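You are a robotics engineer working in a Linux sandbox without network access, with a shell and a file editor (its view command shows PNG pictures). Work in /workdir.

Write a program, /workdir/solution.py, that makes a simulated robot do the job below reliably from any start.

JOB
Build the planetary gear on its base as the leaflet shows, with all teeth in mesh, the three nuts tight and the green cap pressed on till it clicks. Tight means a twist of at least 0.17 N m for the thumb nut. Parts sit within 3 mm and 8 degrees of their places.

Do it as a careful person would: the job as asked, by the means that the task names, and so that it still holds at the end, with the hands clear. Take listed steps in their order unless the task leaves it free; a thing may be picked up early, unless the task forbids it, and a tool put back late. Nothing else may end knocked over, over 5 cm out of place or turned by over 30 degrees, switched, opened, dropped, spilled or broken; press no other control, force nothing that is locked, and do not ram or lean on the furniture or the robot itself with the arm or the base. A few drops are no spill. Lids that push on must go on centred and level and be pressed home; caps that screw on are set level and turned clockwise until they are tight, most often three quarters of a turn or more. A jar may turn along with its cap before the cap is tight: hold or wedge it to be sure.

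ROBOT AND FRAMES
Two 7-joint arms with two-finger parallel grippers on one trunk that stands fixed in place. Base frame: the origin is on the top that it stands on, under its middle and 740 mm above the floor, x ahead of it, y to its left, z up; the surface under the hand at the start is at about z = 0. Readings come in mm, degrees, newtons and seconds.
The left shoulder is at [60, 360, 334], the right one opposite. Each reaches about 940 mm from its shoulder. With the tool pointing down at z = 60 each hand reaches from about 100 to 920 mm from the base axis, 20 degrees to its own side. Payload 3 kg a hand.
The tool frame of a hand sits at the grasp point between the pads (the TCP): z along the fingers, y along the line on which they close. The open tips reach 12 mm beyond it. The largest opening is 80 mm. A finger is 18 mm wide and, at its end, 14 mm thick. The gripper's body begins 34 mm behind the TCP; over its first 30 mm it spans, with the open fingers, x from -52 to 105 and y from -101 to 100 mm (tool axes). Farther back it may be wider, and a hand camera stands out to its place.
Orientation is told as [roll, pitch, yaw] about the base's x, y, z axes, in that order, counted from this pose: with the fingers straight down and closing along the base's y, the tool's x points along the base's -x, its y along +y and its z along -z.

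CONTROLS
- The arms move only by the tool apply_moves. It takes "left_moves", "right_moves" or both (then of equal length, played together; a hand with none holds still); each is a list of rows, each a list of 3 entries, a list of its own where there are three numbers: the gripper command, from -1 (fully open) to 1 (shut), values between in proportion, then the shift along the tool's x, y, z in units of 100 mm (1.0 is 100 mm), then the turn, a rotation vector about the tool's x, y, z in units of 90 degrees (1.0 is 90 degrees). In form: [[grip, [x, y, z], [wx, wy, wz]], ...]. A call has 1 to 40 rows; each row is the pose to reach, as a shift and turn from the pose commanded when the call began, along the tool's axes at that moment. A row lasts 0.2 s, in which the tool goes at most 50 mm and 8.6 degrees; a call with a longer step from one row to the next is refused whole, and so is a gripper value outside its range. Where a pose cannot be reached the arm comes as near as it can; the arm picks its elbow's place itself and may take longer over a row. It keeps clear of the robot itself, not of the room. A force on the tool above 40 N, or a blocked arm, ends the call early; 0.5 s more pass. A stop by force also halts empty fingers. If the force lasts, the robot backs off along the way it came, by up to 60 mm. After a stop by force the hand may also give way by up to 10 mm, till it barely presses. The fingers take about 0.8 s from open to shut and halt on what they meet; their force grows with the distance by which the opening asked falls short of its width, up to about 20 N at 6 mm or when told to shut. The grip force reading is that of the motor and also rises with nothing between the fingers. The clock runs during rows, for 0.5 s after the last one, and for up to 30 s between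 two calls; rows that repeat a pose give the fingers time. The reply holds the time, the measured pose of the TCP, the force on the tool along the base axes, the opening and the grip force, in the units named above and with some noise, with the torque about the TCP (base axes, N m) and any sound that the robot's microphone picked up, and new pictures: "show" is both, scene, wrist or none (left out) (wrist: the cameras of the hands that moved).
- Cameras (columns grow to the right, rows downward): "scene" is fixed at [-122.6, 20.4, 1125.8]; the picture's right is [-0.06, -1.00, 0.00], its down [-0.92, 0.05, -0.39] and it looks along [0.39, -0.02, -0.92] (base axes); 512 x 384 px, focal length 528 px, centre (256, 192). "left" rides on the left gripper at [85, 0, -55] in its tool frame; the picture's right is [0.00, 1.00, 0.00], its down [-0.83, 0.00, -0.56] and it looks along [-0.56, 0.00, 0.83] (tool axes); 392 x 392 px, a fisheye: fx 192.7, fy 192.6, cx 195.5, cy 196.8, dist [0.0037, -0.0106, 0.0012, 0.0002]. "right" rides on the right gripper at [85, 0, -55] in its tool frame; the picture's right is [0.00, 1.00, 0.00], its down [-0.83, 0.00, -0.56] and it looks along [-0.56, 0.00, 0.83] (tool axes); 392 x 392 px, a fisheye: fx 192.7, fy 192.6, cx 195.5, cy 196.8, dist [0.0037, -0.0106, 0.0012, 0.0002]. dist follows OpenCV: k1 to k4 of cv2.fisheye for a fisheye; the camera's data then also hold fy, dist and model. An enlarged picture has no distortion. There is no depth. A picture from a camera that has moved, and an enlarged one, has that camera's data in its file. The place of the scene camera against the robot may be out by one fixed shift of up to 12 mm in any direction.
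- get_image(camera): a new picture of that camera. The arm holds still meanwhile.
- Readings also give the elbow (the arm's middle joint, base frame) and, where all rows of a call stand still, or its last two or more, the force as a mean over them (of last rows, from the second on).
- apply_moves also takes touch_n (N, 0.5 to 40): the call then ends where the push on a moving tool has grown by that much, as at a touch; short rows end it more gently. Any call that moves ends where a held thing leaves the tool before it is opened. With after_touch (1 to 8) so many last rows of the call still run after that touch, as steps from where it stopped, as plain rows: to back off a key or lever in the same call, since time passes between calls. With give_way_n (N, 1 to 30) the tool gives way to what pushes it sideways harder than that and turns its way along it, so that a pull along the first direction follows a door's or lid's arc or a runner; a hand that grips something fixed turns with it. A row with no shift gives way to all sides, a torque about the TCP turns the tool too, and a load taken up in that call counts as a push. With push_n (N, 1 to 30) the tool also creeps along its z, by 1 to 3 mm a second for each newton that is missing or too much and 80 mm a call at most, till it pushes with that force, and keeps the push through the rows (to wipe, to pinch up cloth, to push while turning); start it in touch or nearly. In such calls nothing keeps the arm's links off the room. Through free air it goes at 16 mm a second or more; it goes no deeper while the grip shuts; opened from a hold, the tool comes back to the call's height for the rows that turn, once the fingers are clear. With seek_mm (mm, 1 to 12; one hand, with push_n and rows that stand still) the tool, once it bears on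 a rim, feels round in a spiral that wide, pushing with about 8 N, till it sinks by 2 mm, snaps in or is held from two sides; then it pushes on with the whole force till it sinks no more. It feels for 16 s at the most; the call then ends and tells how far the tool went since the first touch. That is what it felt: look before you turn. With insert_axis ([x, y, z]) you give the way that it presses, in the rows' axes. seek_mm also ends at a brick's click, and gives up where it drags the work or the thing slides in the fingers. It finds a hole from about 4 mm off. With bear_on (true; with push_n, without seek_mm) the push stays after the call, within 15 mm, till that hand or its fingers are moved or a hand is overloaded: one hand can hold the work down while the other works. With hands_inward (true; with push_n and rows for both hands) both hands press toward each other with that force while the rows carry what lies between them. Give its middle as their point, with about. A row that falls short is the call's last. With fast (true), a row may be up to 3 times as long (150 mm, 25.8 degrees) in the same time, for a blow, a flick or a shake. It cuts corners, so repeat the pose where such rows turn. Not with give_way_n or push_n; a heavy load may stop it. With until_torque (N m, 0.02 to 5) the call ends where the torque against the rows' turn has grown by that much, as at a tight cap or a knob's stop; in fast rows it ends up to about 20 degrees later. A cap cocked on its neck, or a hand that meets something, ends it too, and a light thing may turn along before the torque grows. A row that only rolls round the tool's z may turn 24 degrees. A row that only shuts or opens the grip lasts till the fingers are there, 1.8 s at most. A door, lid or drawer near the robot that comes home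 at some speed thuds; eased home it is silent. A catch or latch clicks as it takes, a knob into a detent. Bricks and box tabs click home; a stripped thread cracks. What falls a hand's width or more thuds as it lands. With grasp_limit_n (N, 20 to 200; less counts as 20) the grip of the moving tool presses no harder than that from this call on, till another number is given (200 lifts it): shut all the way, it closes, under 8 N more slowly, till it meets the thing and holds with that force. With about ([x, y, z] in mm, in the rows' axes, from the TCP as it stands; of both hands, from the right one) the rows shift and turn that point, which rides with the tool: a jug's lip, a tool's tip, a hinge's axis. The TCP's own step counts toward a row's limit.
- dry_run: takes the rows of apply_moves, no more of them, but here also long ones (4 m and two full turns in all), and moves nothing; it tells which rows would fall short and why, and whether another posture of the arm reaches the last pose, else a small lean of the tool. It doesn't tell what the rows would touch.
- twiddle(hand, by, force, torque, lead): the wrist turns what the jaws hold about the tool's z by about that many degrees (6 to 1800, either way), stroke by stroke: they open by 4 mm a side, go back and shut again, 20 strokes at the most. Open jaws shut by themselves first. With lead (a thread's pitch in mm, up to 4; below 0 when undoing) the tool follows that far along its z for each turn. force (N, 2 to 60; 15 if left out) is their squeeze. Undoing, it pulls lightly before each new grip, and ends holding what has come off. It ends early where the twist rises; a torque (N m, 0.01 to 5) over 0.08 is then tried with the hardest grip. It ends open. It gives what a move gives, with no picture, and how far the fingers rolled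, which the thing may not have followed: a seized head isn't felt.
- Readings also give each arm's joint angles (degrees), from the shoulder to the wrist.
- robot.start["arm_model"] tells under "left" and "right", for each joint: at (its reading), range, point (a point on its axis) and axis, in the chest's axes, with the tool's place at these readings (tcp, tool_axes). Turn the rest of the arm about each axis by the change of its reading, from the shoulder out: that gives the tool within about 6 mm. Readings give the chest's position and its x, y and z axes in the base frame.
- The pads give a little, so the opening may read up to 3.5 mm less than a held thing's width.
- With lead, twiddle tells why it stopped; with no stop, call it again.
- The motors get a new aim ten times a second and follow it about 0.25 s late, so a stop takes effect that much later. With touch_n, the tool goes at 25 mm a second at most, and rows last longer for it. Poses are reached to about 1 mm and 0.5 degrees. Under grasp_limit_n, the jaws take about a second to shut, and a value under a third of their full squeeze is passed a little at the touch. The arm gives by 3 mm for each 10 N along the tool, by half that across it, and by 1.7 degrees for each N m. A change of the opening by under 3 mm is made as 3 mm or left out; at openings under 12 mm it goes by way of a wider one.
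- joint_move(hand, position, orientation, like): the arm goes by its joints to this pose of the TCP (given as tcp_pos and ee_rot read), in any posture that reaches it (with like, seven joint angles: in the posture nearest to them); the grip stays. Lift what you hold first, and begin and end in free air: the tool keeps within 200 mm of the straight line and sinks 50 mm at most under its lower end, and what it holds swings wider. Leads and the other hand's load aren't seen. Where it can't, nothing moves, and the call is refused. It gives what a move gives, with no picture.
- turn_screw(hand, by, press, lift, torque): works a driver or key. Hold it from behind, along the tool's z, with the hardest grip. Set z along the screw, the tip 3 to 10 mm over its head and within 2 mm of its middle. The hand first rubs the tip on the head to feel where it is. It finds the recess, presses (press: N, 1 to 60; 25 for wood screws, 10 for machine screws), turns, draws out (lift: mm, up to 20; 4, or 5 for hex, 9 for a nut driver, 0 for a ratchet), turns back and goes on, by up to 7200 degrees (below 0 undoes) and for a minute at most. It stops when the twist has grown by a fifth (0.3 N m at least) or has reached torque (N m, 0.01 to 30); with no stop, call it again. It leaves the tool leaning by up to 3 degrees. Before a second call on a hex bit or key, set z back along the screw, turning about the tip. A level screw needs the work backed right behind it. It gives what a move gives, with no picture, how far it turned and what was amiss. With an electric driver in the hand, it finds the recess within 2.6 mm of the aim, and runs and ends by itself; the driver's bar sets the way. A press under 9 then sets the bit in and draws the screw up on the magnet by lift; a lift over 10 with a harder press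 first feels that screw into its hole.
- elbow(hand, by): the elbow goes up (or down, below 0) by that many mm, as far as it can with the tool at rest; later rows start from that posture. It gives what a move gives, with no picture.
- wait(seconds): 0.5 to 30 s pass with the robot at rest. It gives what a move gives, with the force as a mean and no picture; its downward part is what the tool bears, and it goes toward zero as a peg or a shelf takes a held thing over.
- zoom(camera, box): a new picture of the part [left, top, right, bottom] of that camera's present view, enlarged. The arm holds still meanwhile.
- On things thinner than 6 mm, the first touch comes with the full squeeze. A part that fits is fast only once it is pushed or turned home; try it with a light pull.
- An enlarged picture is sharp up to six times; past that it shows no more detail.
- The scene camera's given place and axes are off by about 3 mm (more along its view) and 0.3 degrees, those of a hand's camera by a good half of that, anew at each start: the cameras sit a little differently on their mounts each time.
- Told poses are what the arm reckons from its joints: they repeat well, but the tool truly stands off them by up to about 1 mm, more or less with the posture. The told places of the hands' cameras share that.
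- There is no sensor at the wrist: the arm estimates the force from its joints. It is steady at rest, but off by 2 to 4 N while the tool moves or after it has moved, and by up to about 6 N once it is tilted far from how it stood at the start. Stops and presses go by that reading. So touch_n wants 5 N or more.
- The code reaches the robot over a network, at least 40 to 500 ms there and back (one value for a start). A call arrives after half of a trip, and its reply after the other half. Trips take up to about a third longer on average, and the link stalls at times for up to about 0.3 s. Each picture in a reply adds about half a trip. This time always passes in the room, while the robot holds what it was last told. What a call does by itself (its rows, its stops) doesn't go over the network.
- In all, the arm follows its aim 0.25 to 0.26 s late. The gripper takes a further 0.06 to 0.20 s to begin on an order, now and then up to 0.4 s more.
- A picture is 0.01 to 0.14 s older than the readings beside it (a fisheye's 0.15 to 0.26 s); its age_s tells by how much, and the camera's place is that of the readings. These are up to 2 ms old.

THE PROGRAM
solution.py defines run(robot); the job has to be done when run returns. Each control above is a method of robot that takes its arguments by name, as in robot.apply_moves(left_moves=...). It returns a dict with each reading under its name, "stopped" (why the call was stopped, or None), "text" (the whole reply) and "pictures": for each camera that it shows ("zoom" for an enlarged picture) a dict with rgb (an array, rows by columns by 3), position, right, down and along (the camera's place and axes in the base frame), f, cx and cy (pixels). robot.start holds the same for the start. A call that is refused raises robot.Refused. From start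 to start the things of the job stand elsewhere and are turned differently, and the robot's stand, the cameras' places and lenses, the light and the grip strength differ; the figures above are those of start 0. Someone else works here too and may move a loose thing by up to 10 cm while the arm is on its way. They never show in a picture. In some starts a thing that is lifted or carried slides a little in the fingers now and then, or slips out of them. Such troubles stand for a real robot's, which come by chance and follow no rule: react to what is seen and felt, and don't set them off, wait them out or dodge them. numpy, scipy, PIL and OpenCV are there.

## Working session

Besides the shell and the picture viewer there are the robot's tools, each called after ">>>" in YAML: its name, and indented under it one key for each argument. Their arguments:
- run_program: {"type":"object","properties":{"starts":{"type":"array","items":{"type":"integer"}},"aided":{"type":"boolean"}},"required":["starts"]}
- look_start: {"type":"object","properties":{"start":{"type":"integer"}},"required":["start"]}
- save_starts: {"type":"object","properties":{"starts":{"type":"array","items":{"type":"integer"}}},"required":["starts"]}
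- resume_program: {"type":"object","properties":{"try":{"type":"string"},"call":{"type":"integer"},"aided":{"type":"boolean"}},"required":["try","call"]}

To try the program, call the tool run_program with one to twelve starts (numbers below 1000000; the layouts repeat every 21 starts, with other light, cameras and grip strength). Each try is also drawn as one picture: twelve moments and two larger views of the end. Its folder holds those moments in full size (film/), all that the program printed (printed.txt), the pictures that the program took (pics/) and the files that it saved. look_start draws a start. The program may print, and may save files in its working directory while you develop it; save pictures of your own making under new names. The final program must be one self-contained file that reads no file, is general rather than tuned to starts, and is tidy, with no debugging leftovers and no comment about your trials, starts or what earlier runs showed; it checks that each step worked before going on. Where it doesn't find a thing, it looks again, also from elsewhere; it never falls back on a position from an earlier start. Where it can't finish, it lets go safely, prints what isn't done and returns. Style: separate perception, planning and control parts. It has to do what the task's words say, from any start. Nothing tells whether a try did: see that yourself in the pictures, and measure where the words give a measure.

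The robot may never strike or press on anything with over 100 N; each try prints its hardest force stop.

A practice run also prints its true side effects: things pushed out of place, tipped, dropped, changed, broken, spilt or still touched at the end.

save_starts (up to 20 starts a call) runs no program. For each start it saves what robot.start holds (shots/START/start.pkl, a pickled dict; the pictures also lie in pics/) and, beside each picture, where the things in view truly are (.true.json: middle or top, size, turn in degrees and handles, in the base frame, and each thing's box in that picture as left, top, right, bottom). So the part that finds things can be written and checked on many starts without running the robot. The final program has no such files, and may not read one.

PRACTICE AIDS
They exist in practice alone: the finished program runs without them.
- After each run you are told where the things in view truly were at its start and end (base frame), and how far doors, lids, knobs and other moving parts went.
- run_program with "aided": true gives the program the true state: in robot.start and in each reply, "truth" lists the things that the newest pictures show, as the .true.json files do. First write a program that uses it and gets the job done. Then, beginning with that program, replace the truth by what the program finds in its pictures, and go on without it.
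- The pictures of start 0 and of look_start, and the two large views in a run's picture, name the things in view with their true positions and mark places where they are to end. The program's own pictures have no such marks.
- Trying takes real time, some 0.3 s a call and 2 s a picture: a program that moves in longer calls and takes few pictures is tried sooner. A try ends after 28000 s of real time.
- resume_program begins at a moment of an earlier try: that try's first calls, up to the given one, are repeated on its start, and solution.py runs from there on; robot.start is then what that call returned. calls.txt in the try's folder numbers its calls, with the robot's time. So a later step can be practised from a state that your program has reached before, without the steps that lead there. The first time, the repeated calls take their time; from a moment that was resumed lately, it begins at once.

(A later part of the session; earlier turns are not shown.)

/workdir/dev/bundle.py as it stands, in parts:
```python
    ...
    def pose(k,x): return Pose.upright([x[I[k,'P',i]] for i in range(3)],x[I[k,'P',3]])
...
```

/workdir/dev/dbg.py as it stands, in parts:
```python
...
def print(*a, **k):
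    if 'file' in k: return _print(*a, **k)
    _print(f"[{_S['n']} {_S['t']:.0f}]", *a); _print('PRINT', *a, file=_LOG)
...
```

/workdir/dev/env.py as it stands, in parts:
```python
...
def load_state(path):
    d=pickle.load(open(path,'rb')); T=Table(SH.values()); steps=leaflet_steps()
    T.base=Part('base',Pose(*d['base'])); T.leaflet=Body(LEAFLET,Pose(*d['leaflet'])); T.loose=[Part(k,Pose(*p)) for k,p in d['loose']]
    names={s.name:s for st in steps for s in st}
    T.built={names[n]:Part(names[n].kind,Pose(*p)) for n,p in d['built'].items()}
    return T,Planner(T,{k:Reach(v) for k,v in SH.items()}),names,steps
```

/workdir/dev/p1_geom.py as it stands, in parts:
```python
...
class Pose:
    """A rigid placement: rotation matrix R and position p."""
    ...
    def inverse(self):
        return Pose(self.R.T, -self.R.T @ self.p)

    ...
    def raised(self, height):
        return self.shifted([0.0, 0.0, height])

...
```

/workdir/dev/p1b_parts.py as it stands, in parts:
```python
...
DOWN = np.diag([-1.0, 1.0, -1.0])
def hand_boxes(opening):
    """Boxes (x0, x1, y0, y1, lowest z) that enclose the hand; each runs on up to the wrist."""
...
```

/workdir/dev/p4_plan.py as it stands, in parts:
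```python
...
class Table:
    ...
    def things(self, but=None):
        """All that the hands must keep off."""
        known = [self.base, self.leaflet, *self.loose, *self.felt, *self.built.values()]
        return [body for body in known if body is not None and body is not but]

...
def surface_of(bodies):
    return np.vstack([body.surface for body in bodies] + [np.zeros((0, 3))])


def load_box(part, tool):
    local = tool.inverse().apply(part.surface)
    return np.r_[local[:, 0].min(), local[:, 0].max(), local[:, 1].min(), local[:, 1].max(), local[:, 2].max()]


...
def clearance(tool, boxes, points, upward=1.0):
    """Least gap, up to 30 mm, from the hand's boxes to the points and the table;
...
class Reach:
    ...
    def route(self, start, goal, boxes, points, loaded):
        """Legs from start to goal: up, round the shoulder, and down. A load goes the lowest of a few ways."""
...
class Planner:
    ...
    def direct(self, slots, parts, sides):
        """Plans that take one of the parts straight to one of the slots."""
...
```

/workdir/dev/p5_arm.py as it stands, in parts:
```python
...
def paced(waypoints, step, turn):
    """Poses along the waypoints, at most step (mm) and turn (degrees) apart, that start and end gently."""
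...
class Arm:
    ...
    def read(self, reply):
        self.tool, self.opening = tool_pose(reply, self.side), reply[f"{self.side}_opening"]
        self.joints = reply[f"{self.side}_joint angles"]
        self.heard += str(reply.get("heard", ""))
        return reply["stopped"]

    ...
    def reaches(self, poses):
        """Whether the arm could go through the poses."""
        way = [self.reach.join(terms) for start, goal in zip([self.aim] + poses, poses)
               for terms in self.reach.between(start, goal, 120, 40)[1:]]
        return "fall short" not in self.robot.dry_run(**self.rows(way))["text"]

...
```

```bash
cd /workdir; grep  "PLAN\|HELD\|LOWER\|Trouble\|SIGHT\|SEAT" runs/024_start89/log.txt | sed -n 12,75p | cut -c1-170; echo;  grep -v "GEAR" runs/024_start35/log.txt | awk -F'[][ ]' '$2>=500 && $2<=522' | cut -c1-260
```

```text
[52 100] LOWER short 1.16 off [0.11 0.11 1.16]
[59 107] PLAN ring 1 left cost 10.0 lean 0 tilt 0>0 [ 180.82 -117.53   27.  ] [493. -76.  27. -49.] -> [246.15  23.9   40.97] [384. -61.  41. -64.]
[62 113] SIGHT ring support 0.81 [ 227.89 -150.77    0.  ] yaw -2.0 tilt 0.0 moved [-1.42  0.72  0.  ]
[64 113] PLAN ring 1 left cost 10.0 lean 0 tilt 0>0 [ 180.58 -115.18   27.  ] [490. -76.  27. -51.] -> [246.15  23.9   40.97] [384. -61.  41. -64.]
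[71 126]    HELD ring 0.77  shift [ 0.54 -0.48  0.53] turn [ 0.05  0.09 -0.57]
[72 129] SEAT [246.61  24.07  41.8 ] [  -0.15   -0.1  -125.68]
[75 138] LOWER short 8.3 off [ 0.39 -0.57  8.3 ]
[78 142]    HELD ring 0.77 SLID shift [ 1.56 -0.78  0.78] turn [ 0.78  2.9  -0.45]
[79 145] SEAT [246.72  24.23  41.25] [   0.59   -2.9  -125.52]
[82 153] LOWER short 8.95 off [ 0.28 -0.63  8.95]
[85 158]    HELD ring 0.75 SLID shift [ 1.12 -0.17  0.21] turn [ 0.6   2.86 -0.05]
[86 161] SEAT [246.31  23.8   41.02] [   1.2    -5.77 -125.73]
[89 168] LOWER short 9.08 off [0.39 0.2  9.08]
[92 173]    HELD ring 0.70  shift [ 0.95 -0.11 -0.45] turn [0.27 2.59 0.13]
[93 176] SEAT [247.54  25.85  40.32] [   1.46   -8.35 -125.7 ]
[96 184] LOWER short 9.18 off [-0.44 -1.55  9.18]
[99 189]    HELD ring 0.73 SLID shift [ 1.6  -0.07 -0.71] turn [0.23 4.96 0.2 ]
PRINT Trouble: the ring has slid too far in the fingers.
[114 231] PLAN ring 1 left cost 7.2 lean 0 tilt 0>0 [409.31 541.02  27.  ] [393.  27.  27.   3.] -> [289.52  49.61  40.76] [386. -54.  41.  59.]
[117 236] SIGHT ring support 0.81 [439.94 490.47   0.  ] yaw 24.8 tilt 0.0 moved [1.03 0.73 0.  ]
[119 236] PLAN ring 1 left cost 7.2 lean 0 tilt 0>0 [410.52 541.84  27.  ] [395.  27.  27.   2.] -> [289.52  49.61  40.76] [386. -54.  41.  59.]
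[126 252]    HELD ring 0.74  shift [0.88 0.22 0.6 ] turn [ 0.05 -0.11  0.84]
[127 254] SEAT [288.68  49.78  41.87] [ 0.15 -0.09  5.95]
[130 260] LOWER short 59.83 off [ 0.82 -0.68 59.83]
[133 263]    HELD ring 0.75  shift [0.72 0.27 0.8 ] turn [-0.09 -0.21  0.73]
[134 265] SEAT [288.6   49.65  41.94] [0.01 0.01 5.95]
[137 274] LOWER short 7.96 off [ 2.1  -0.75  7.96]
[140 278]    HELD ring 0.68  shift [1.32 0.58 1.2 ] turn [-0.91  1.84  0.65]
[141 281] SEAT [288.9   49.9   41.63] [-0.82 -2.04  5.91]
[144 289] LOWER short 7.47 off [ 1.6  -1.1   7.47]
[147 294]    HELD ring 0.72 SLID shift [2.09 0.75 1.32] turn [-1.19  4.19  0.61]
[148 297] SEAT [286.5   49.31  41.33] [-1.11 -4.39  5.94]
[151 310] LOWER short 26.97 off [ 4.2  -0.61 26.97]
[154 314]    HELD ring 0.72  shift [ 0.43 -0.39 -1.14] turn [ 1.12 -0.91  0.95]
[155 317] SEAT [288.32  48.06  41.26] [-0.05 -3.47  6.98]
[158 330] LOWER short 21.04 off [ 2.08  0.94 21.04]
[161 334]    HELD ring 0.77  shift [ 0.67 -0.31 -0.9 ] turn [ 0.97 -0.64  1.03]
[162 337] SEAT [287.95  50.37  41.29] [-0.22 -3.73  6.93]
[165 345] LOWER short 7.91 off [ 2.05 -1.47  7.91]
PRINT Trouble: the ring 1 does not go into its place.
[181 386] PLAN ring 1 left cost 6.3 lean 0 tilt 0>0 [422.54 548.35  27.  ] [408.  27.  27. -12.] -> [288.65  49.67  41.19] [385. -54.  41.  59.]
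[184 391] SIGHT ring support 0.82 [438.86 491.68   0.  ] yaw 12.0 tilt 0.0 moved [1.   0.52 0.  ]
[186 391] PLAN ring 1 left cost 6.3 lean 0 tilt 0>0 [421.6  548.31  27.  ] [408.  28.  27. -11.] -> [288.65  49.67  41.19] [385. -54.  41.  59.]
[193 406]    HELD ring 0.73  shift [0.39 0.33 0.36] turn [ 0.05 -0.07  0.52]
[194 409] SEAT [288.2   49.47  41.83] [-0.05  0.17  6.05]
[196 413] LOWER short 71.97 off [ 0.8  -0.17 71.97]
[199 415]    HELD ring 0.76  shift [0.48 0.34 0.4 ] turn [ 0.05 -0.07  0.66]
[200 418] SEAT [288.36  49.33  41.76] [-0.05  0.17  6.21]
[203 426] LOWER short 7.14 off [ 1.94 -0.53  7.14]
[206 430]    HELD ring 0.73 SLID shift [1.74 0.77 1.02] turn [-0.91  2.89  0.9 ]
[207 433] SEAT [288.54  49.85  41.52] [-1.03 -2.78  6.47]
[210 442] LOWER short 7.18 off [ 1.26 -0.95  7.18]
[213 446]    HELD ring 0.73 SLID shift [1.42 0.28 0.31] turn [-0.75  3.24  0.32]
[214 449] SEAT [286.83  49.33  40.86] [-1.82 -6.02  6.82]
[217 462] LOWER short 28.84 off [ 2.97 -0.53 28.84]
[220 465]    HELD ring 0.71  shift [-0.32 -0.26 -0.71] turn [ 0.63 -0.25 -0.26]
[221 468] SEAT [288.12  48.6   40.95] [-1.16 -5.77  6.53]
[224 476] LOWER short 8.65 off [1.18 0.4  8.65]
[227 481]    HELD ring 0.72  shift [ 0.35 -0.14 -0.78] turn [ 0.31  1.91 -0.27]
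[228 484] SEAT [287.87  50.54  40.44] [-1.48 -7.94  6.5 ]
[231 492] LOWER short 9.76 off [ 0.83 -1.04  9.76]
PRINT Trouble: the ring 1 does not go into its place.
[247 536] PLAN ring 1 left cost 6.5 lean 0 tilt 0>0 [424.47 547.5   27.  ] [410.  27.  27. -12.] -> [289.34  49.8   41.07] [386. -54.  41.  59.]
[250 541] SIGHT ring support 0.82 [441.33 491.38   0.  ] yaw 11.8 tilt 0.0 moved [1.54 1.07 0.  ]

[500 1000]   apply r 8  [334.0, 11.9, 152.2] [0.1, 0.2, 29.7] F [-1.2, 1.8, -1.6] T [-0.2, -0.05, -0.15] o 21.6 q [20, 5, 33, 145, -4, 32, 27]  
[501 1000]   zoom {'camera': 'right', 'box': [115, 39, 277, 203]}
[501 1000]        carrier 1 0.53 (0.7,-0.6) 1.0 | ring 1 0.66 (1.5,0.2) -0.1 | p1a 0.79 (1.5,-0.3) -0.1 | p1c 0.81 (1.1,-0.2) 0.3 | p1b 0.77 (1.8,-0.2) -0.6 | sun 1 0.67 (0.8,0.1) -1.1 | carrier 2 0.65 (0.8,0.2) 0.1 | ring 2 0.70 (0.9,0.2) -0.1 | p2a 0.85 (1.1
[501 1000] === FILL ['bridge'] WALL 37.9 cpu 105
[503 1000] PLAN bridge right cost 5.6 lean 0.0 tilt 0>0 [ 433.82 -361.17   21.  ] [374.  -0.  21.  60.] -> [277.46 -39.33  85.15] [387.  56.  85.   4.]
[505 1007]   apply r 14  [475.6, -288.3, 121.1] [0.1, 0.0, 59.8] F [-0.4, 2.3, -1.5] T [-0.19, 0.0, -0.13] o 30.7 q [-5, 4, 14, 152, -2, 24, -49]  
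[506 1007]   zoom {'camera': 'right', 'box': [110, 20, 279, 185]}
[506 1007] SIGHT bridge support 0.94 [ 451.59 -331.86    0.  ] yaw 2.0 tilt 0.0 moved [ 0.78 -0.13  0.  ]
[508 1007] PLAN bridge right cost 5.6 lean 0.0 tilt 0>0 [ 435.63 -361.88   21.  ] [376.  -0.  21.  62.] -> [277.46 -39.33  85.15] [387.  56.  85.   4.]
[509 1012]   apply r 9  [435.2, -362.2, 54.0] [0.2, -0.1, 61.7] F [-0.1, 2.6, -0.8] T [-0.35, 0.02, -0.05] o 30.7 q [-9, 12, 7, 159, -8, 9, -57]  
[510 1014]   apply r 2  [434.8, -362.1, 44.1] [0.2, -0.1, 61.7] F [-0.2, 1.9, -0.4] T [-0.31, 0.0, -0.01] o 30.7 q [-8, 14, 6, 159, -9, 8, -56]  
[511 1016]   apply r 5 {'touch_n': 8.0} [435.4, -362.8, 21.0] [0.2, -0.1, 61.7] F [-0.4, 1.9, -1.0] T [-0.14, 0.02, -0.08] o 30.7 q [-6, 19, 3, 157, -10, 4, -54]  
[512 1018]   apply r 2  [435.1, -362.7, 20.8] [0.2, -0.1, 62.2] F [-0.4, 2.6, -1.1] T [-0.27, 0.05, 0.01] o 15.1 q [-6, 19, 3, 157, -11, 4, -55]  
[513 1021]   apply r 15  [337.9, -163.9, 114.2] [-0.2, 0.6, 60.4] F [0.6, 0.2, -2.3] T [0.04, 0.23, -0.16] o 0.0 q [15, -6, 22, 167, 6, 20, -29] stopped in row 12 (right hand): the force on the tool passed its limit at 45 N (the readings are from after the sto
[514 1023]   apply r 2  [338.3, -164.7, 114.5] [-0.2, 0.6, 60.5] F [0.5, 0.6, -2.6] T [-0.02, 0.19, -0.17] o 0.0 q [15, -6, 22, 167, 6, 20, -29]  stops so far: 1, the hardest at 45 N
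[515 1025]   apply r 8  [338.0, -164.7, 200.3] [-0.2, 0.6, 60.5] F [0.9, 1.7, -2.1] T [-0.11, 0.23, -0.17] o 0.0 q [19, -24, 18, 165, 11, 40, -33]  stops so far: 1, the hardest at 45 N
[517 1028]   apply r 8  [377.0, -170.2, 159.7] [-0.3, -0.3, 46.0] F [1.1, 0.2, 1.2] T [0.06, 0.21, -0.03] o 0.0 q [12, -12, 20, 162, 8, 29, -21]  stops so far: 1, the hardest at 45 N
[518 1031]   apply r 1  [377.0, -170.2, 159.8] [-0.3, -0.3, 46.0] F [1.1, 0.2, 1.2] T [0.02, 0.21, -0.04] o 79.3 q [12, -12, 20, 162, 8, 29, -21]  stops so far: 1, the hardest at 45 N
[519 1031]   get_image {'camera': 'right'}
[521 1036]   apply r 15  [376.8, -170.4, 159.6] [-0.1, -0.2, -44.2] F [-1.2, -0.2, -1.0] T [-0.09, 0.04, -0.19] o 79.3 q [0, -13, 33, 161, 14, 30, 66]  stops so far: 1, the hardest at 45 N
[522 1038]   apply r 1  [376.7, -170.4, 159.6] [-0.1, -0.2, -44.1] F [-1.2, -0.1, -1.0] T [-0.06, 0.02, -0.2] o 79.3 q [0, -13, 33, 161, 14, 30, 65]  stops so far: 1, the hardest at 45 N
```

```bash
cd /workdir; grep "HUNT\|SURVEY\|Trouble" runs/024_start35/log.txt | sed -n '/force on the tool/,$p' | head -12 | cut -c1-260; ls runs/024_start35/ | grep "L05[0-9][0-9].*jpg" | head -20; echo; grep -v "GEAR" runs/024_start75/log.txt | awk -F'[][ ]' '$2>=203 && $2<=290' | grep "PLAN\|SIGHT\|HUNT\|apply . 2 \|SURV" | cut -c1-220;  echo; grep -v "GEAR" runs/024_start33/log.txt | awk -F'[][ ]' '$2>=184 && $2<=255' | grep "PLAN\|SIGHT\|HUNT\|apply . 2 \|SURV" | cut -c1-220; cat dev/mont.py
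```

```text
PRINT Trouble: the right arm was stopped: stopped in row 12 (right hand): the force on the tool passed its limit at 45 N (the readings are from after the stop); the commanded pose is now the measured one.
[523 1038] HUNT bridge 70.0 support 0.14 cpu 34 middle [ 331.02 -120.4    58.84] [ 334.67 -116.86   53.33] yaw 88.8 tilt 42.7 moved [-45.37  49.04  51.34] TRUTH []
[528 1079] SURVEY base [294.34  -9.81   2.25] yaw 0.2 tilt 0.0 leaflet [496.  35.   4.] [('bridge', [260.0, -151.0], 10), ('wheel', [624.0, 327.0], 0), ('cap', [416.0, 472.0], 0), ('nut', [438.0, -458.0], 0), ('nut', [455.0, 401.0], 0), ('nut', [407.0, 15.0], 
[537 1104] HUNT bridge 25.0 support 0.41 cpu 17 middle [ 258.1  -149.65   10.11] [ 257.94 -149.34    2.62] yaw 12.0 tilt 2.7 moved [-1.8   1.17  2.61] TRUTH []
[545 1134] HUNT bridge 6.0 support 0.49 cpu 13 middle [ 257.29 -148.79    6.1 ] [ 257.06 -148.49   -1.39] yaw 11.9 tilt 2.9 moved [-0.8   0.86 -4.01] TRUTH []
PRINT Trouble: a bridge is not where it was.
[577 1297] HUNT bridge 100.0 support 0.21 cpu 53 middle [257.49 -95.52  61.26] [262.24 -94.42  55.56] yaw 61.2 tilt 40.6 moved [-36.85 -85.7   51.51] TRUTH []
[577 1297] SURVEY base [294.34  -9.81   2.25] yaw 0.2 tilt 0.0 leaflet [496.  35.   4.] [('wheel', [623.0, 326.0], 10), ('cap', [416.0, 472.0], 0), ('nut', [407.0, 12.0], 0), ('nut', [454.0, 400.0], 0), ('nut', [438.0, -461.0], 0), ('bridge', [336.0, -140.0], 
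[585 1340] HUNT bridge 25.0 support 0.08 cpu 20 middle [ 316.16 -128.21   38.17] [ 317.48 -123.68   32.34] yaw 70.0 tilt 38.9 moved [-19.43  11.38  30.67] TRUTH []
PRINT Trouble: a bridge is not where it was.
[616 1511] HUNT bridge 100.0 support 0.21 cpu 45 middle [252.21 -89.77  58.28] [256.53 -87.6   52.55] yaw 71.1 tilt 40.1 moved [-42.13 -79.95  48.53] TRUTH []
[616 1511] SURVEY base [294.34  -9.81   2.25] yaw 0.2 tilt 0.0 leaflet [496.  35.   4.] [('wheel', [623.0, 326.0], -5), ('cap', [416.0, 472.0], 0), ('nut', [456.0, 400.0], 0), ('nut', [438.0, -461.0], 0), ('nut', [407.0, 12.0], 0), ('bridge', [205.0, -91.0], -
L0501_check.jpg
L0506_sight_bridge.jpg
L0523_hunt0_70_bridge.jpg
L0523_hunt1_70_bridge.jpg
L0527_survey.jpg
L0528_survey.jpg
L0537_hunt0_25_bridge.jpg
L0537_hunt1_25_bridge.jpg
L0545_hunt0_6_bridge.jpg
L0545_hunt1_6_bridge.jpg
L0549_survey.jpg
L0550_survey.jpg
L0554_survey.jpg
L0557_survey.jpg
L0560_survey.jpg
L0563_survey.jpg
L0566_survey.jpg
L0569_survey.jpg
L0577_hunt0_100_bridge.jpg
L0577_hunt1_100_bridge.jpg

[203 543]   apply l 2  [367.5, 306.2, 75.8] [-0.1, 0.2, -5.8] F [1.4, -0.1, -1.6] T [-0.01, 0.24, -0.03] o 0.0 q [-12, 0, 22, 171, 0, 9, 4]  
[212 556] HUNT sun 70.0 support 0.64 cpu 16 middle [382.98 363.08   9.72] [382.98 363.08  -2.73] yaw 34.1 tilt 0.0 moved [ -1.58 -19.27  -2.73] TRUTH []
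[220 585] HUNT sun 6.0 support 0.78 cpu 4 middle [383.18 362.98   8.95] [383.18 362.98  -3.5 ] yaw 34.0 tilt 0.0 moved [ 0.2  -0.11 -0.77] TRUTH []
[222 585] PLAN sun 1 left cost 7.6 lean 0.0 tilt 0>0 [383.18 362.98  29.3 ] [323.   1.  29.   3.] -> [294.25 190.88  61.05] [289. -36.  61.   6.]
[225 595] SIGHT sun support 0.99 [382.2  363.13  -3.5 ] yaw 34.0 tilt 0.0 moved [-0.98  0.16  0.  ]
[227 595] PLAN sun 1 left cost 7.7 lean 0.0 tilt 0>0 [382.2  363.13  29.3 ] [322.   1.  29.   3.] -> [294.25 190.88  61.05] [289. -36.  61.   6.]
[229 601]   apply l 2  [381.8, 363.0, 63.0] [0.1, 0.1, 4.1] F [0.1, -1.8, -0.5] T [0.06, 0.1, 0.06] o 30.4 q [-25, 5, 20, 168, -16, 7, 14]  
[231 605]   apply l 2  [382.2, 363.4, 29.1] [0.1, 0.1, 4.2] F [0.7, -0.7, 1.3] T [-0.02, 0.04, 0.01] o 22.0 q [-9, 14, 1, 165, -31, 1, 27]  
[255 771] SURVEY base [294.01 190.38   2.25] yaw 0.2 tilt 0.0 leaflet [508. 200.   4.] [('ring', [233.0, 373.0], -10), ('bridge', [525.0, -111.0], -15), ('wheel', [582.0, 521.0], 0), ('planet', [307.0, -183.0], -15), ('p
[264 806] HUNT sun 25.0 support 0.79 cpu 7 middle [382.77 363.02   9.85] [382.77 363.02  -2.6 ] yaw 35.6 tilt 0.0 moved [ 1.34 -1.91 -2.6 ] TRUTH []
[272 825] HUNT sun 6.0 support 0.84 cpu 4 middle [382.93 363.07   9.69] [382.93 363.07  -2.76] yaw 35.6 tilt 0.0 moved [ 0.16  0.05 -0.16] TRUTH []
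[274 825] PLAN sun 1 left cost 7.4 lean 0.0 tilt 0>0 [382.93 363.07  30.04] [323.   1.  30.   5.] -> [294.25 190.88  61.05] [289. -36.  61.   6.]
[277 836] SIGHT sun support 1.00 [382.06 362.9   -2.76] yaw 35.6 tilt 0.0 moved [-0.86 -0.17  0.  ]
[279 836] PLAN sun 1 left cost 7.5 lean 0.0 tilt 0>0 [382.06 362.9   30.04] [322.   0.  30.   5.] -> [294.25 190.88  61.05] [289. -36.  61.   6.]
[281 842]   apply l 2  [382.3, 362.7, 63.4] [0.2, 0.1, 5.6] F [0.4, -1.0, 0.7] T [0.03, -0.05, -0.03] o 29.7 q [-14, 5, 11, 168, -9, 7, 12]  
[283 846]   apply l 2  [382.1, 363.1, 29.9] [-0.3, -0.2, 5.6] F [0.4, -0.9, 1.0] T [0.13, 0.08, -0.04] o 22.0 q [-6, 14, 0, 166, -18, 0, 18]  

[187 497] PLAN sun 1 left cost 6.8 lean 0.0 tilt 0>0 [380.45 486.62  32.8 ] [345.  22.  33. -57.] -> [294.57 190.61  61.7 ] [289. -36.  62.   6.]
[190 503] SIGHT sun support 1.00 [380.47 484.76   0.  ] yaw -6.5 tilt 0.0 moved [ 0.03 -1.86  0.  ]
[192 503] PLAN sun 1 left cost 6.8 lean 0.0 tilt 0>0 [380.47 484.76  32.8 ] [344.  21.  33. -58.] -> [294.57 190.61  61.7 ] [289. -36.  62.   6.]
[194 508]   apply l 2  [380.4, 484.8, 66.1] [-0.1, -0.2, -36.7] F [-0.2, -0.5, 0.2] T [0.1, 0.08, 0.1] o 30.0 q [-25, 6, 3, 165, -1, 9, -57]  
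[196 512]   apply l 2  [380.4, 484.8, 32.3] [0.0, 0.1, -36.3] F [0.0, 0.8, 0.0] T [-0.14, -0.14, -0.01] o 0.0 q [-22, 14, 0, 163, -3, 2, -55]  
[219 665] SURVEY base [294.32 190.34   2.9 ] yaw 0.0 tilt 0.0 leaflet [512. 200.   4.] [('ring', [236.0, 375.0], -10), ('bridge', [524.0, -112.0], -15), ('wheel', [582.0, 519.0], 5), ('planet', [307.0, -183.0], -15), ('p
[222 696] PLAN sun 1 left cost 6.8 lean 0.0 tilt 0>0 [338.76 546.16  32.8 ] [335.  34.  33. -44.] -> [294.57 190.61  61.7 ] [289. -36.  62.   6.]
[225 701] SIGHT sun support 0.89 [339.35 546.39   0.  ] yaw 49.7 tilt 0.0 moved [0.59 0.23 0.  ]
[227 701] PLAN sun 1 left cost 6.9 lean 0.0 tilt 0>0 [339.35 546.39  32.8 ] [336.  34.  33. -14.] -> [294.57 190.61  61.7 ] [289. -36.  62.   6.]
[229 707]   apply l 2  [339.0, 545.8, 65.0] [-0.1, -0.2, 20.0] F [0.6, -0.8, 1.4] T [-0.1, 0.03, 0.12] o 30.0 q [-35, 5, 2, 167, 0, 8, -14]  
[231 711]   apply l 2  [338.8, 546.6, 33.1] [-0.1, 0.3, 19.6] F [0.4, -0.9, 0.3] T [-0.03, 0.05, 0.0] o 14.0 q [-36, 14, 1, 165, -6, 2, -10]  
[235 720]   apply l 2  [294.5, 190.0, 77.6] [-0.3, 0.3, -30.6] F [0.5, -0.5, -0.4] T [-0.02, 0.01, 0.18] o 14.0 q [-13, -4, 56, 174, 23, 9, -10]  
[238 726]   apply l 2 {'touch_n': 8.0} [294.8, 189.6, 62.1] [-0.1, 0.4, -30.2] F [-0.1, -0.1, 1.3] T [-0.04, -0.04, 0.07] o 14.0 q [-84, -5, 131, 172, 36, 6, -20] stopped in row 2 (left hand): the force on the tool chang
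[248 744] PLAN carrier 2 left cost 5.6 lean 0.0 tilt 0>0 [464.69 116.83  23.  ] [472. -31.  23.  53.] -> [313.01 189.89  71.04] [305. -34.  71.  34.]
[251 750] SIGHT carrier support 0.97 [447.15 109.8    0.  ] yaw -37.8 tilt 0.0 moved [-0.85 -0.29  0.  ]
[253 750] PLAN carrier 2 left cost 5.5 lean 0.0 tilt 0>0 [463.81 116.61  23.  ] [472. -31.  23.  53.] -> [313.01 189.89  71.04] [305. -34.  71.  34.]
[255 755]   apply l 2  [464.2, 116.7, 53.0] [0.0, 0.1, 22.4] F [1.0, -0.1, 0.8] T [-0.06, 0.02, 0.16] o 79.6 q [3, 23, 24, 140, -27, 20, 73]  
import sys,glob,cv2,numpy as np
# usage: mont.py run pattern... -> pics/m1.png
run=glob.glob(f'/workdir/runs/{sys.argv[1]}*')[0]
cols=int(sys.argv[2]); fs=[f for p in sys.argv[3:] for f in sorted(glob.glob(f'{run}/L*{p}*.jpg'))]
size=min(784,1568//cols)
ims=[cv2.resize(cv2.imread(f),(size,size),interpolation=cv2.INTER_AREA) for f in fs]
while len(ims)%cols: ims.append(ims[0]*0)
cv2.imwrite('/workdir/pics/m1.png',np.vstack([np.hstack(ims[i:i+cols]) for i in range(0,len(ims),cols)]))
```

```bash
cd /workdir; python3 dev/mont.py 024_start35 3 0523 0537 0545; cp pics/m1.png pics/m2.png; python3 dev/mont.py 024_start75 3 0212 0220 0225 0277
```

```text
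(no output)
```

View /workdir/pics/m2.png

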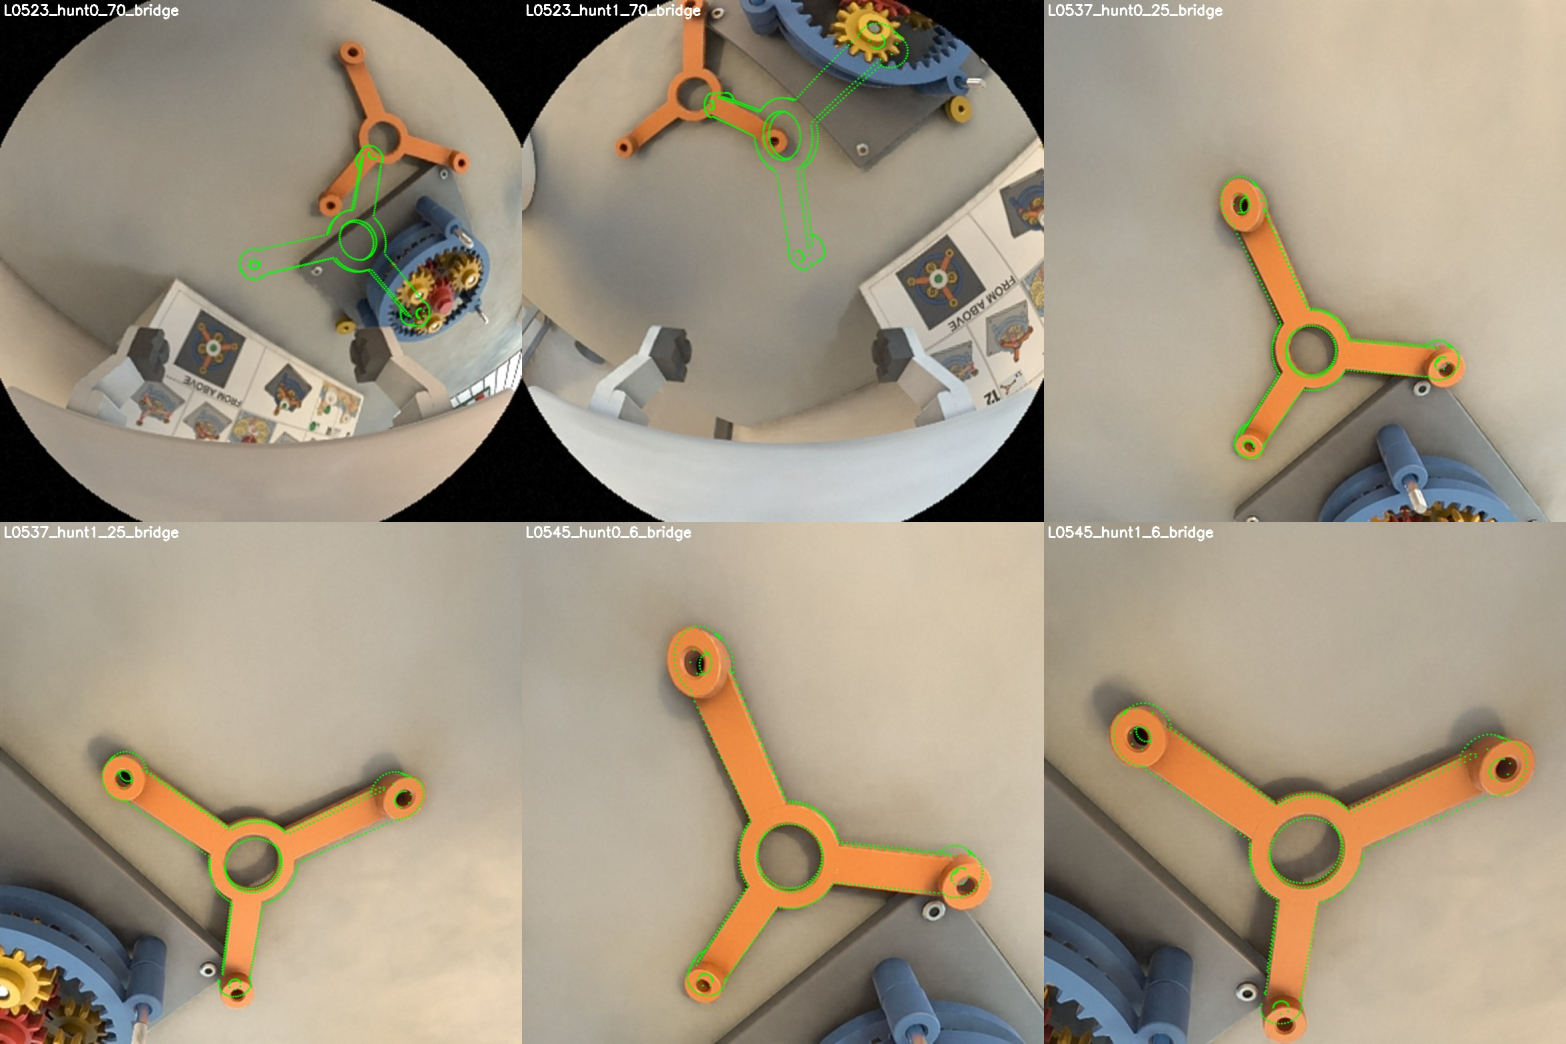

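View /workdir/pics/m1.png

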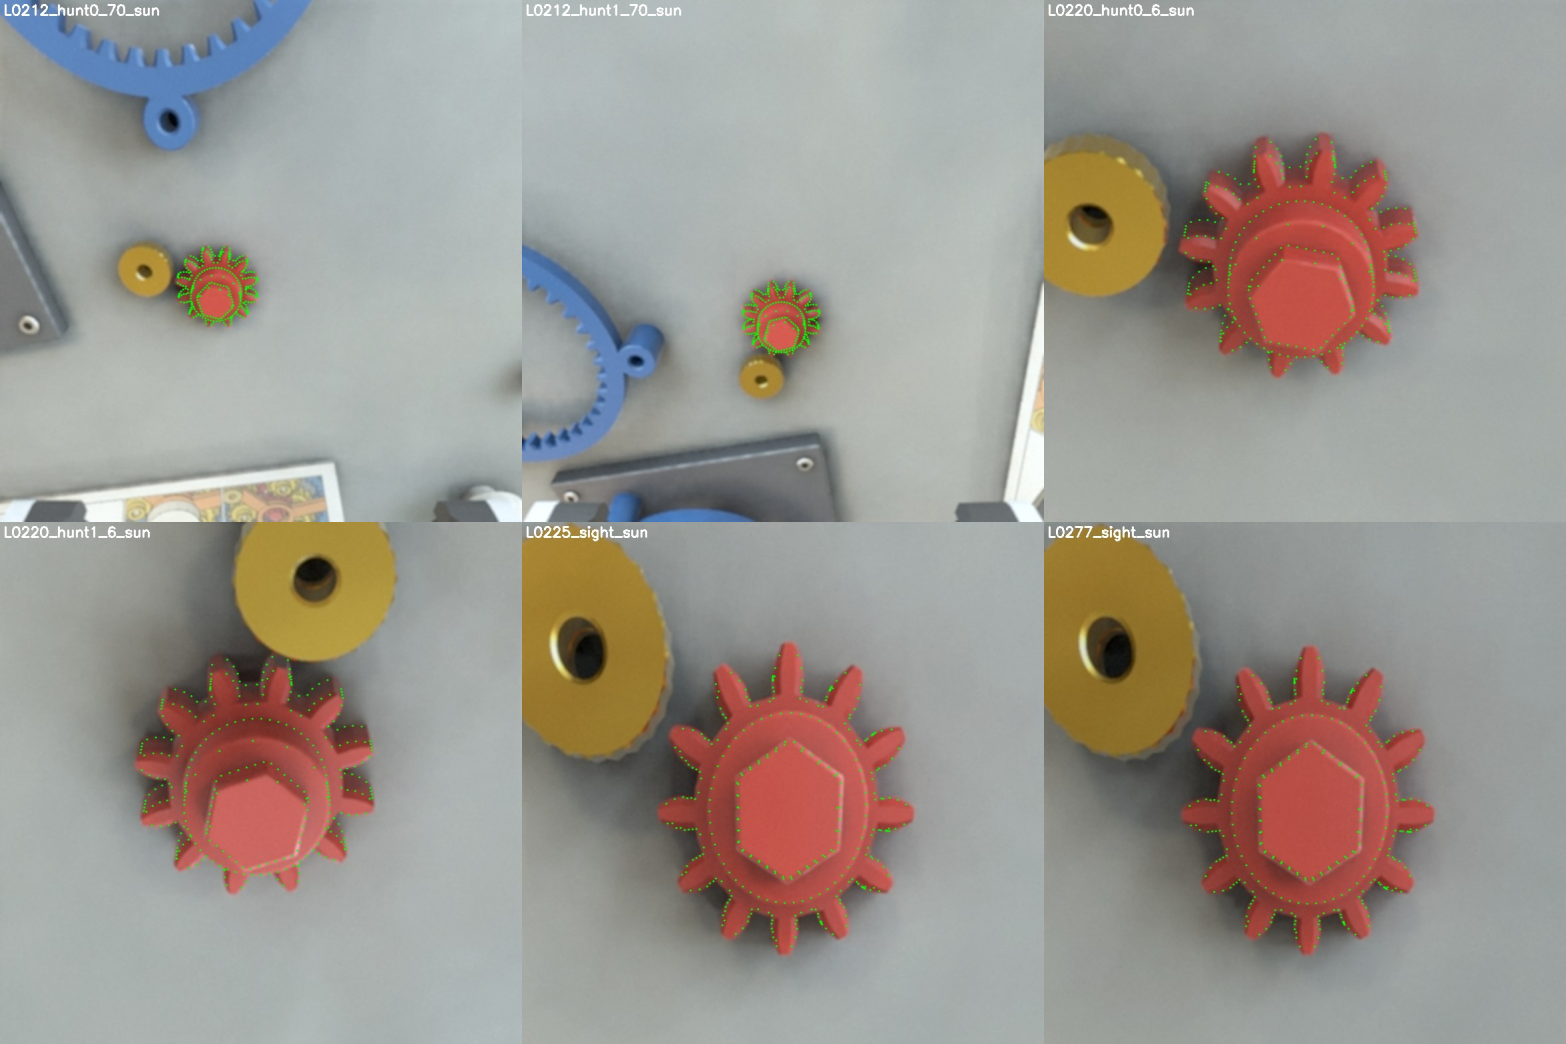

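```bash
cd /workdir; for r in runs/01[7-9]* runs/02[0-4]*; do [ -f $r/log.txt ] && awk -v r=$r '/PLAN/{first=1} /HELD/{ if(first && ($0 ~ /SLID/ || $5<0.6)) print r, $0; first=0}' $r/log.txt; done | cut -c1-150; grep -h "left the tool" -B3 runs/01[7-9]*/log.txt runs/024*/log.txt | grep -c PRINT; cd dev; cat > /tmp/t_br.py <<'EOF'
exec(open('/workdir/dev/env.py').read())
T,P,names,steps=load_state('/workdir/runs/024_start35/S0501.pkl'); part=[p for p in T.loose if p.kind=='bridge'][0]
plan=P.direct([names['bridge']],[part],['right'])[0]; R=P.reaches['right']
boxes=np.vstack([hand_boxes(16),load_box(part,plan.grasp)]); print(boxes[-1])
goal=plan.release.raised(names['bridge'].entry+12+5); start=plan.grasp; poses=[]
for leg in R.route(start,goal,boxes,surface_of(T.things(but=part)),True):
    poses+=paced([start]+leg,44,7.8); start=leg[-1]
pts=surface_of(T.things(but=part))
for i,p in enumerate(poses): print(i+1,p.p.round(),round(Pose(p.R@DOWN,p.p).yaw),(p@plan.grip.pose.inverse()).p.round(),round(clearance(p,boxes[-1:],pts),1))
EOF
python3 /tmp/t_br.py; ls /workdir/runs/024_start35/film; grep -n "" /workdir/runs/024_start35/calls.txt | sed -n 510,515p | cut -c1-300
```

```text
runs/017_start29 [591 998]    HELD nut 0.80 SLID shift [ 0.32 -0.11  3.32] turn [0.42 0.66 0.02]
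runs/018_start48 [377 582]    HELD planet 0.94 SLID shift [0.24 0.06 0.13] turn [ -0.16   0.   -14.55]
runs/019_start108 [503 839]    HELD bridge 0.87 SLID shift [1.73 0.2  3.24] turn [-0.19  6.05 -0.27]
runs/019_start120 [460 727]    HELD bridge 0.97 SLID shift [1.99 0.09 2.32] turn [ 0.06  4.56 -0.09]
runs/020_start218 [125 227]    HELD planet 0.95 SLID shift [0.22 0.09 0.25] turn [-0.12  0.19 14.28]
runs/020_start227 [279 407]    HELD ring 0.68 SLID shift [ 0.1  -0.8   4.44] turn [2.12 5.83 1.9 ]
runs/024_start65 [263 444]    HELD ring 0.65 SLID shift [ 0.88 -0.73  2.68] turn [0.96 8.34 1.83]
runs/024_start86 [269 453]    HELD ring 0.69 SLID shift [ 2.35 -0.65  2.81] turn [ 1.38 11.05  1.95]
16
[-80.49  49.49 -73.57  73.57  21.  ]
1 [ 434. -361.   28.] 60 [ 451. -332.    8.] 7.5
2 [ 434. -361.   44.] 60 [ 451. -332.   22.] 21.4
3 [ 434. -361.   51.] 60 [ 451. -332.   30.] 21.4
4 [ 429. -348.   51.] 60 [ 446. -318.   30.] 30.0
5 [ 417. -321.   51.] 60 [ 434. -292.   30.] 30.0
6 [ 398. -282.   51.] 60 [ 415. -253.   30.] 30.0
7 [ 379. -243.   51.] 60 [ 396. -214.   30.] 29.8
8 [ 366. -212.   73.] 60 [ 383. -182.   52.] 29.3
9 [ 352. -185.  103.] 60 [ 368. -156.   82.] 18.2
10 [ 334. -153.  120.] 60 [ 351. -123.   99.] 24.1
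11 [ 318. -116.  127.] 60 [335. -86. 106.] 15.8
12 [300. -77. 127.] 60 [316. -47. 106.] 15.8
13 [285. -52. 128.] 60 [302. -22. 107.] 17.0
14 [277. -39. 128.] 60 [294. -10. 107.] 17.0
00_0s.png
01_65s.png
02_147s.png
03_231s.png
04_453s.png
05_697s.png
06_959s.png
07_1190s.png
08_1665s.png
09_2072s.png
10_2713s.png
11_2896s.png
510:510 1013.7 s apply_moves
511:511 1015.7 s apply_moves
512:512 1017.5 s apply_moves
513:513 1021.2 s apply_moves
514:514 1022.6 s apply_moves
515:515 1025.2 s apply_moves
```

```bash
cd /workdir; ls; ls dev; wc -l dev/p*.py; diff -rq dev dev_bak6 | head
```

```text
dev
dev_bak1
dev_bak2
dev_bak3
dev_bak4
dev_bak5
dev_bak6
pics
runs
shots
solution.py
start0
truth.py
X0.pkl
b2.py
b3.py
b4.py
build.py
bundle.py
cal.py
cal_shapes.py
calb.py
dbg.py
e1.py
e2.py
e3.py
e4.py
e5.py
ed.py
env.py
f1.py
f2.py
layouts.pkl
lg.sh
lib0.py
mock.py
mont.py
p0_head.py
p1_geom.py
p1b_parts.py
p2_view.py
p3_find.py
p4_plan.py
p5_arm.py
p6_job.py
render.py
t_plan.py
t_state.py
tools.py
v1.py
v2.py
v3.py
v4.py
v5.py
v6.py
v7.py
v8.py
x_drops.py
    16 dev/p0_head.py
   250 dev/p1_geom.py
   118 dev/p1b_parts.py
   213 dev/p2_view.py
   350 dev/p3_find.py
   454 dev/p4_plan.py
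   205 dev/p5_arm.py
   511 dev/p6_job.py
  2117 total
Only in dev: X0.pkl
Only in dev: layouts.pkl
Only in dev: lg.sh
```

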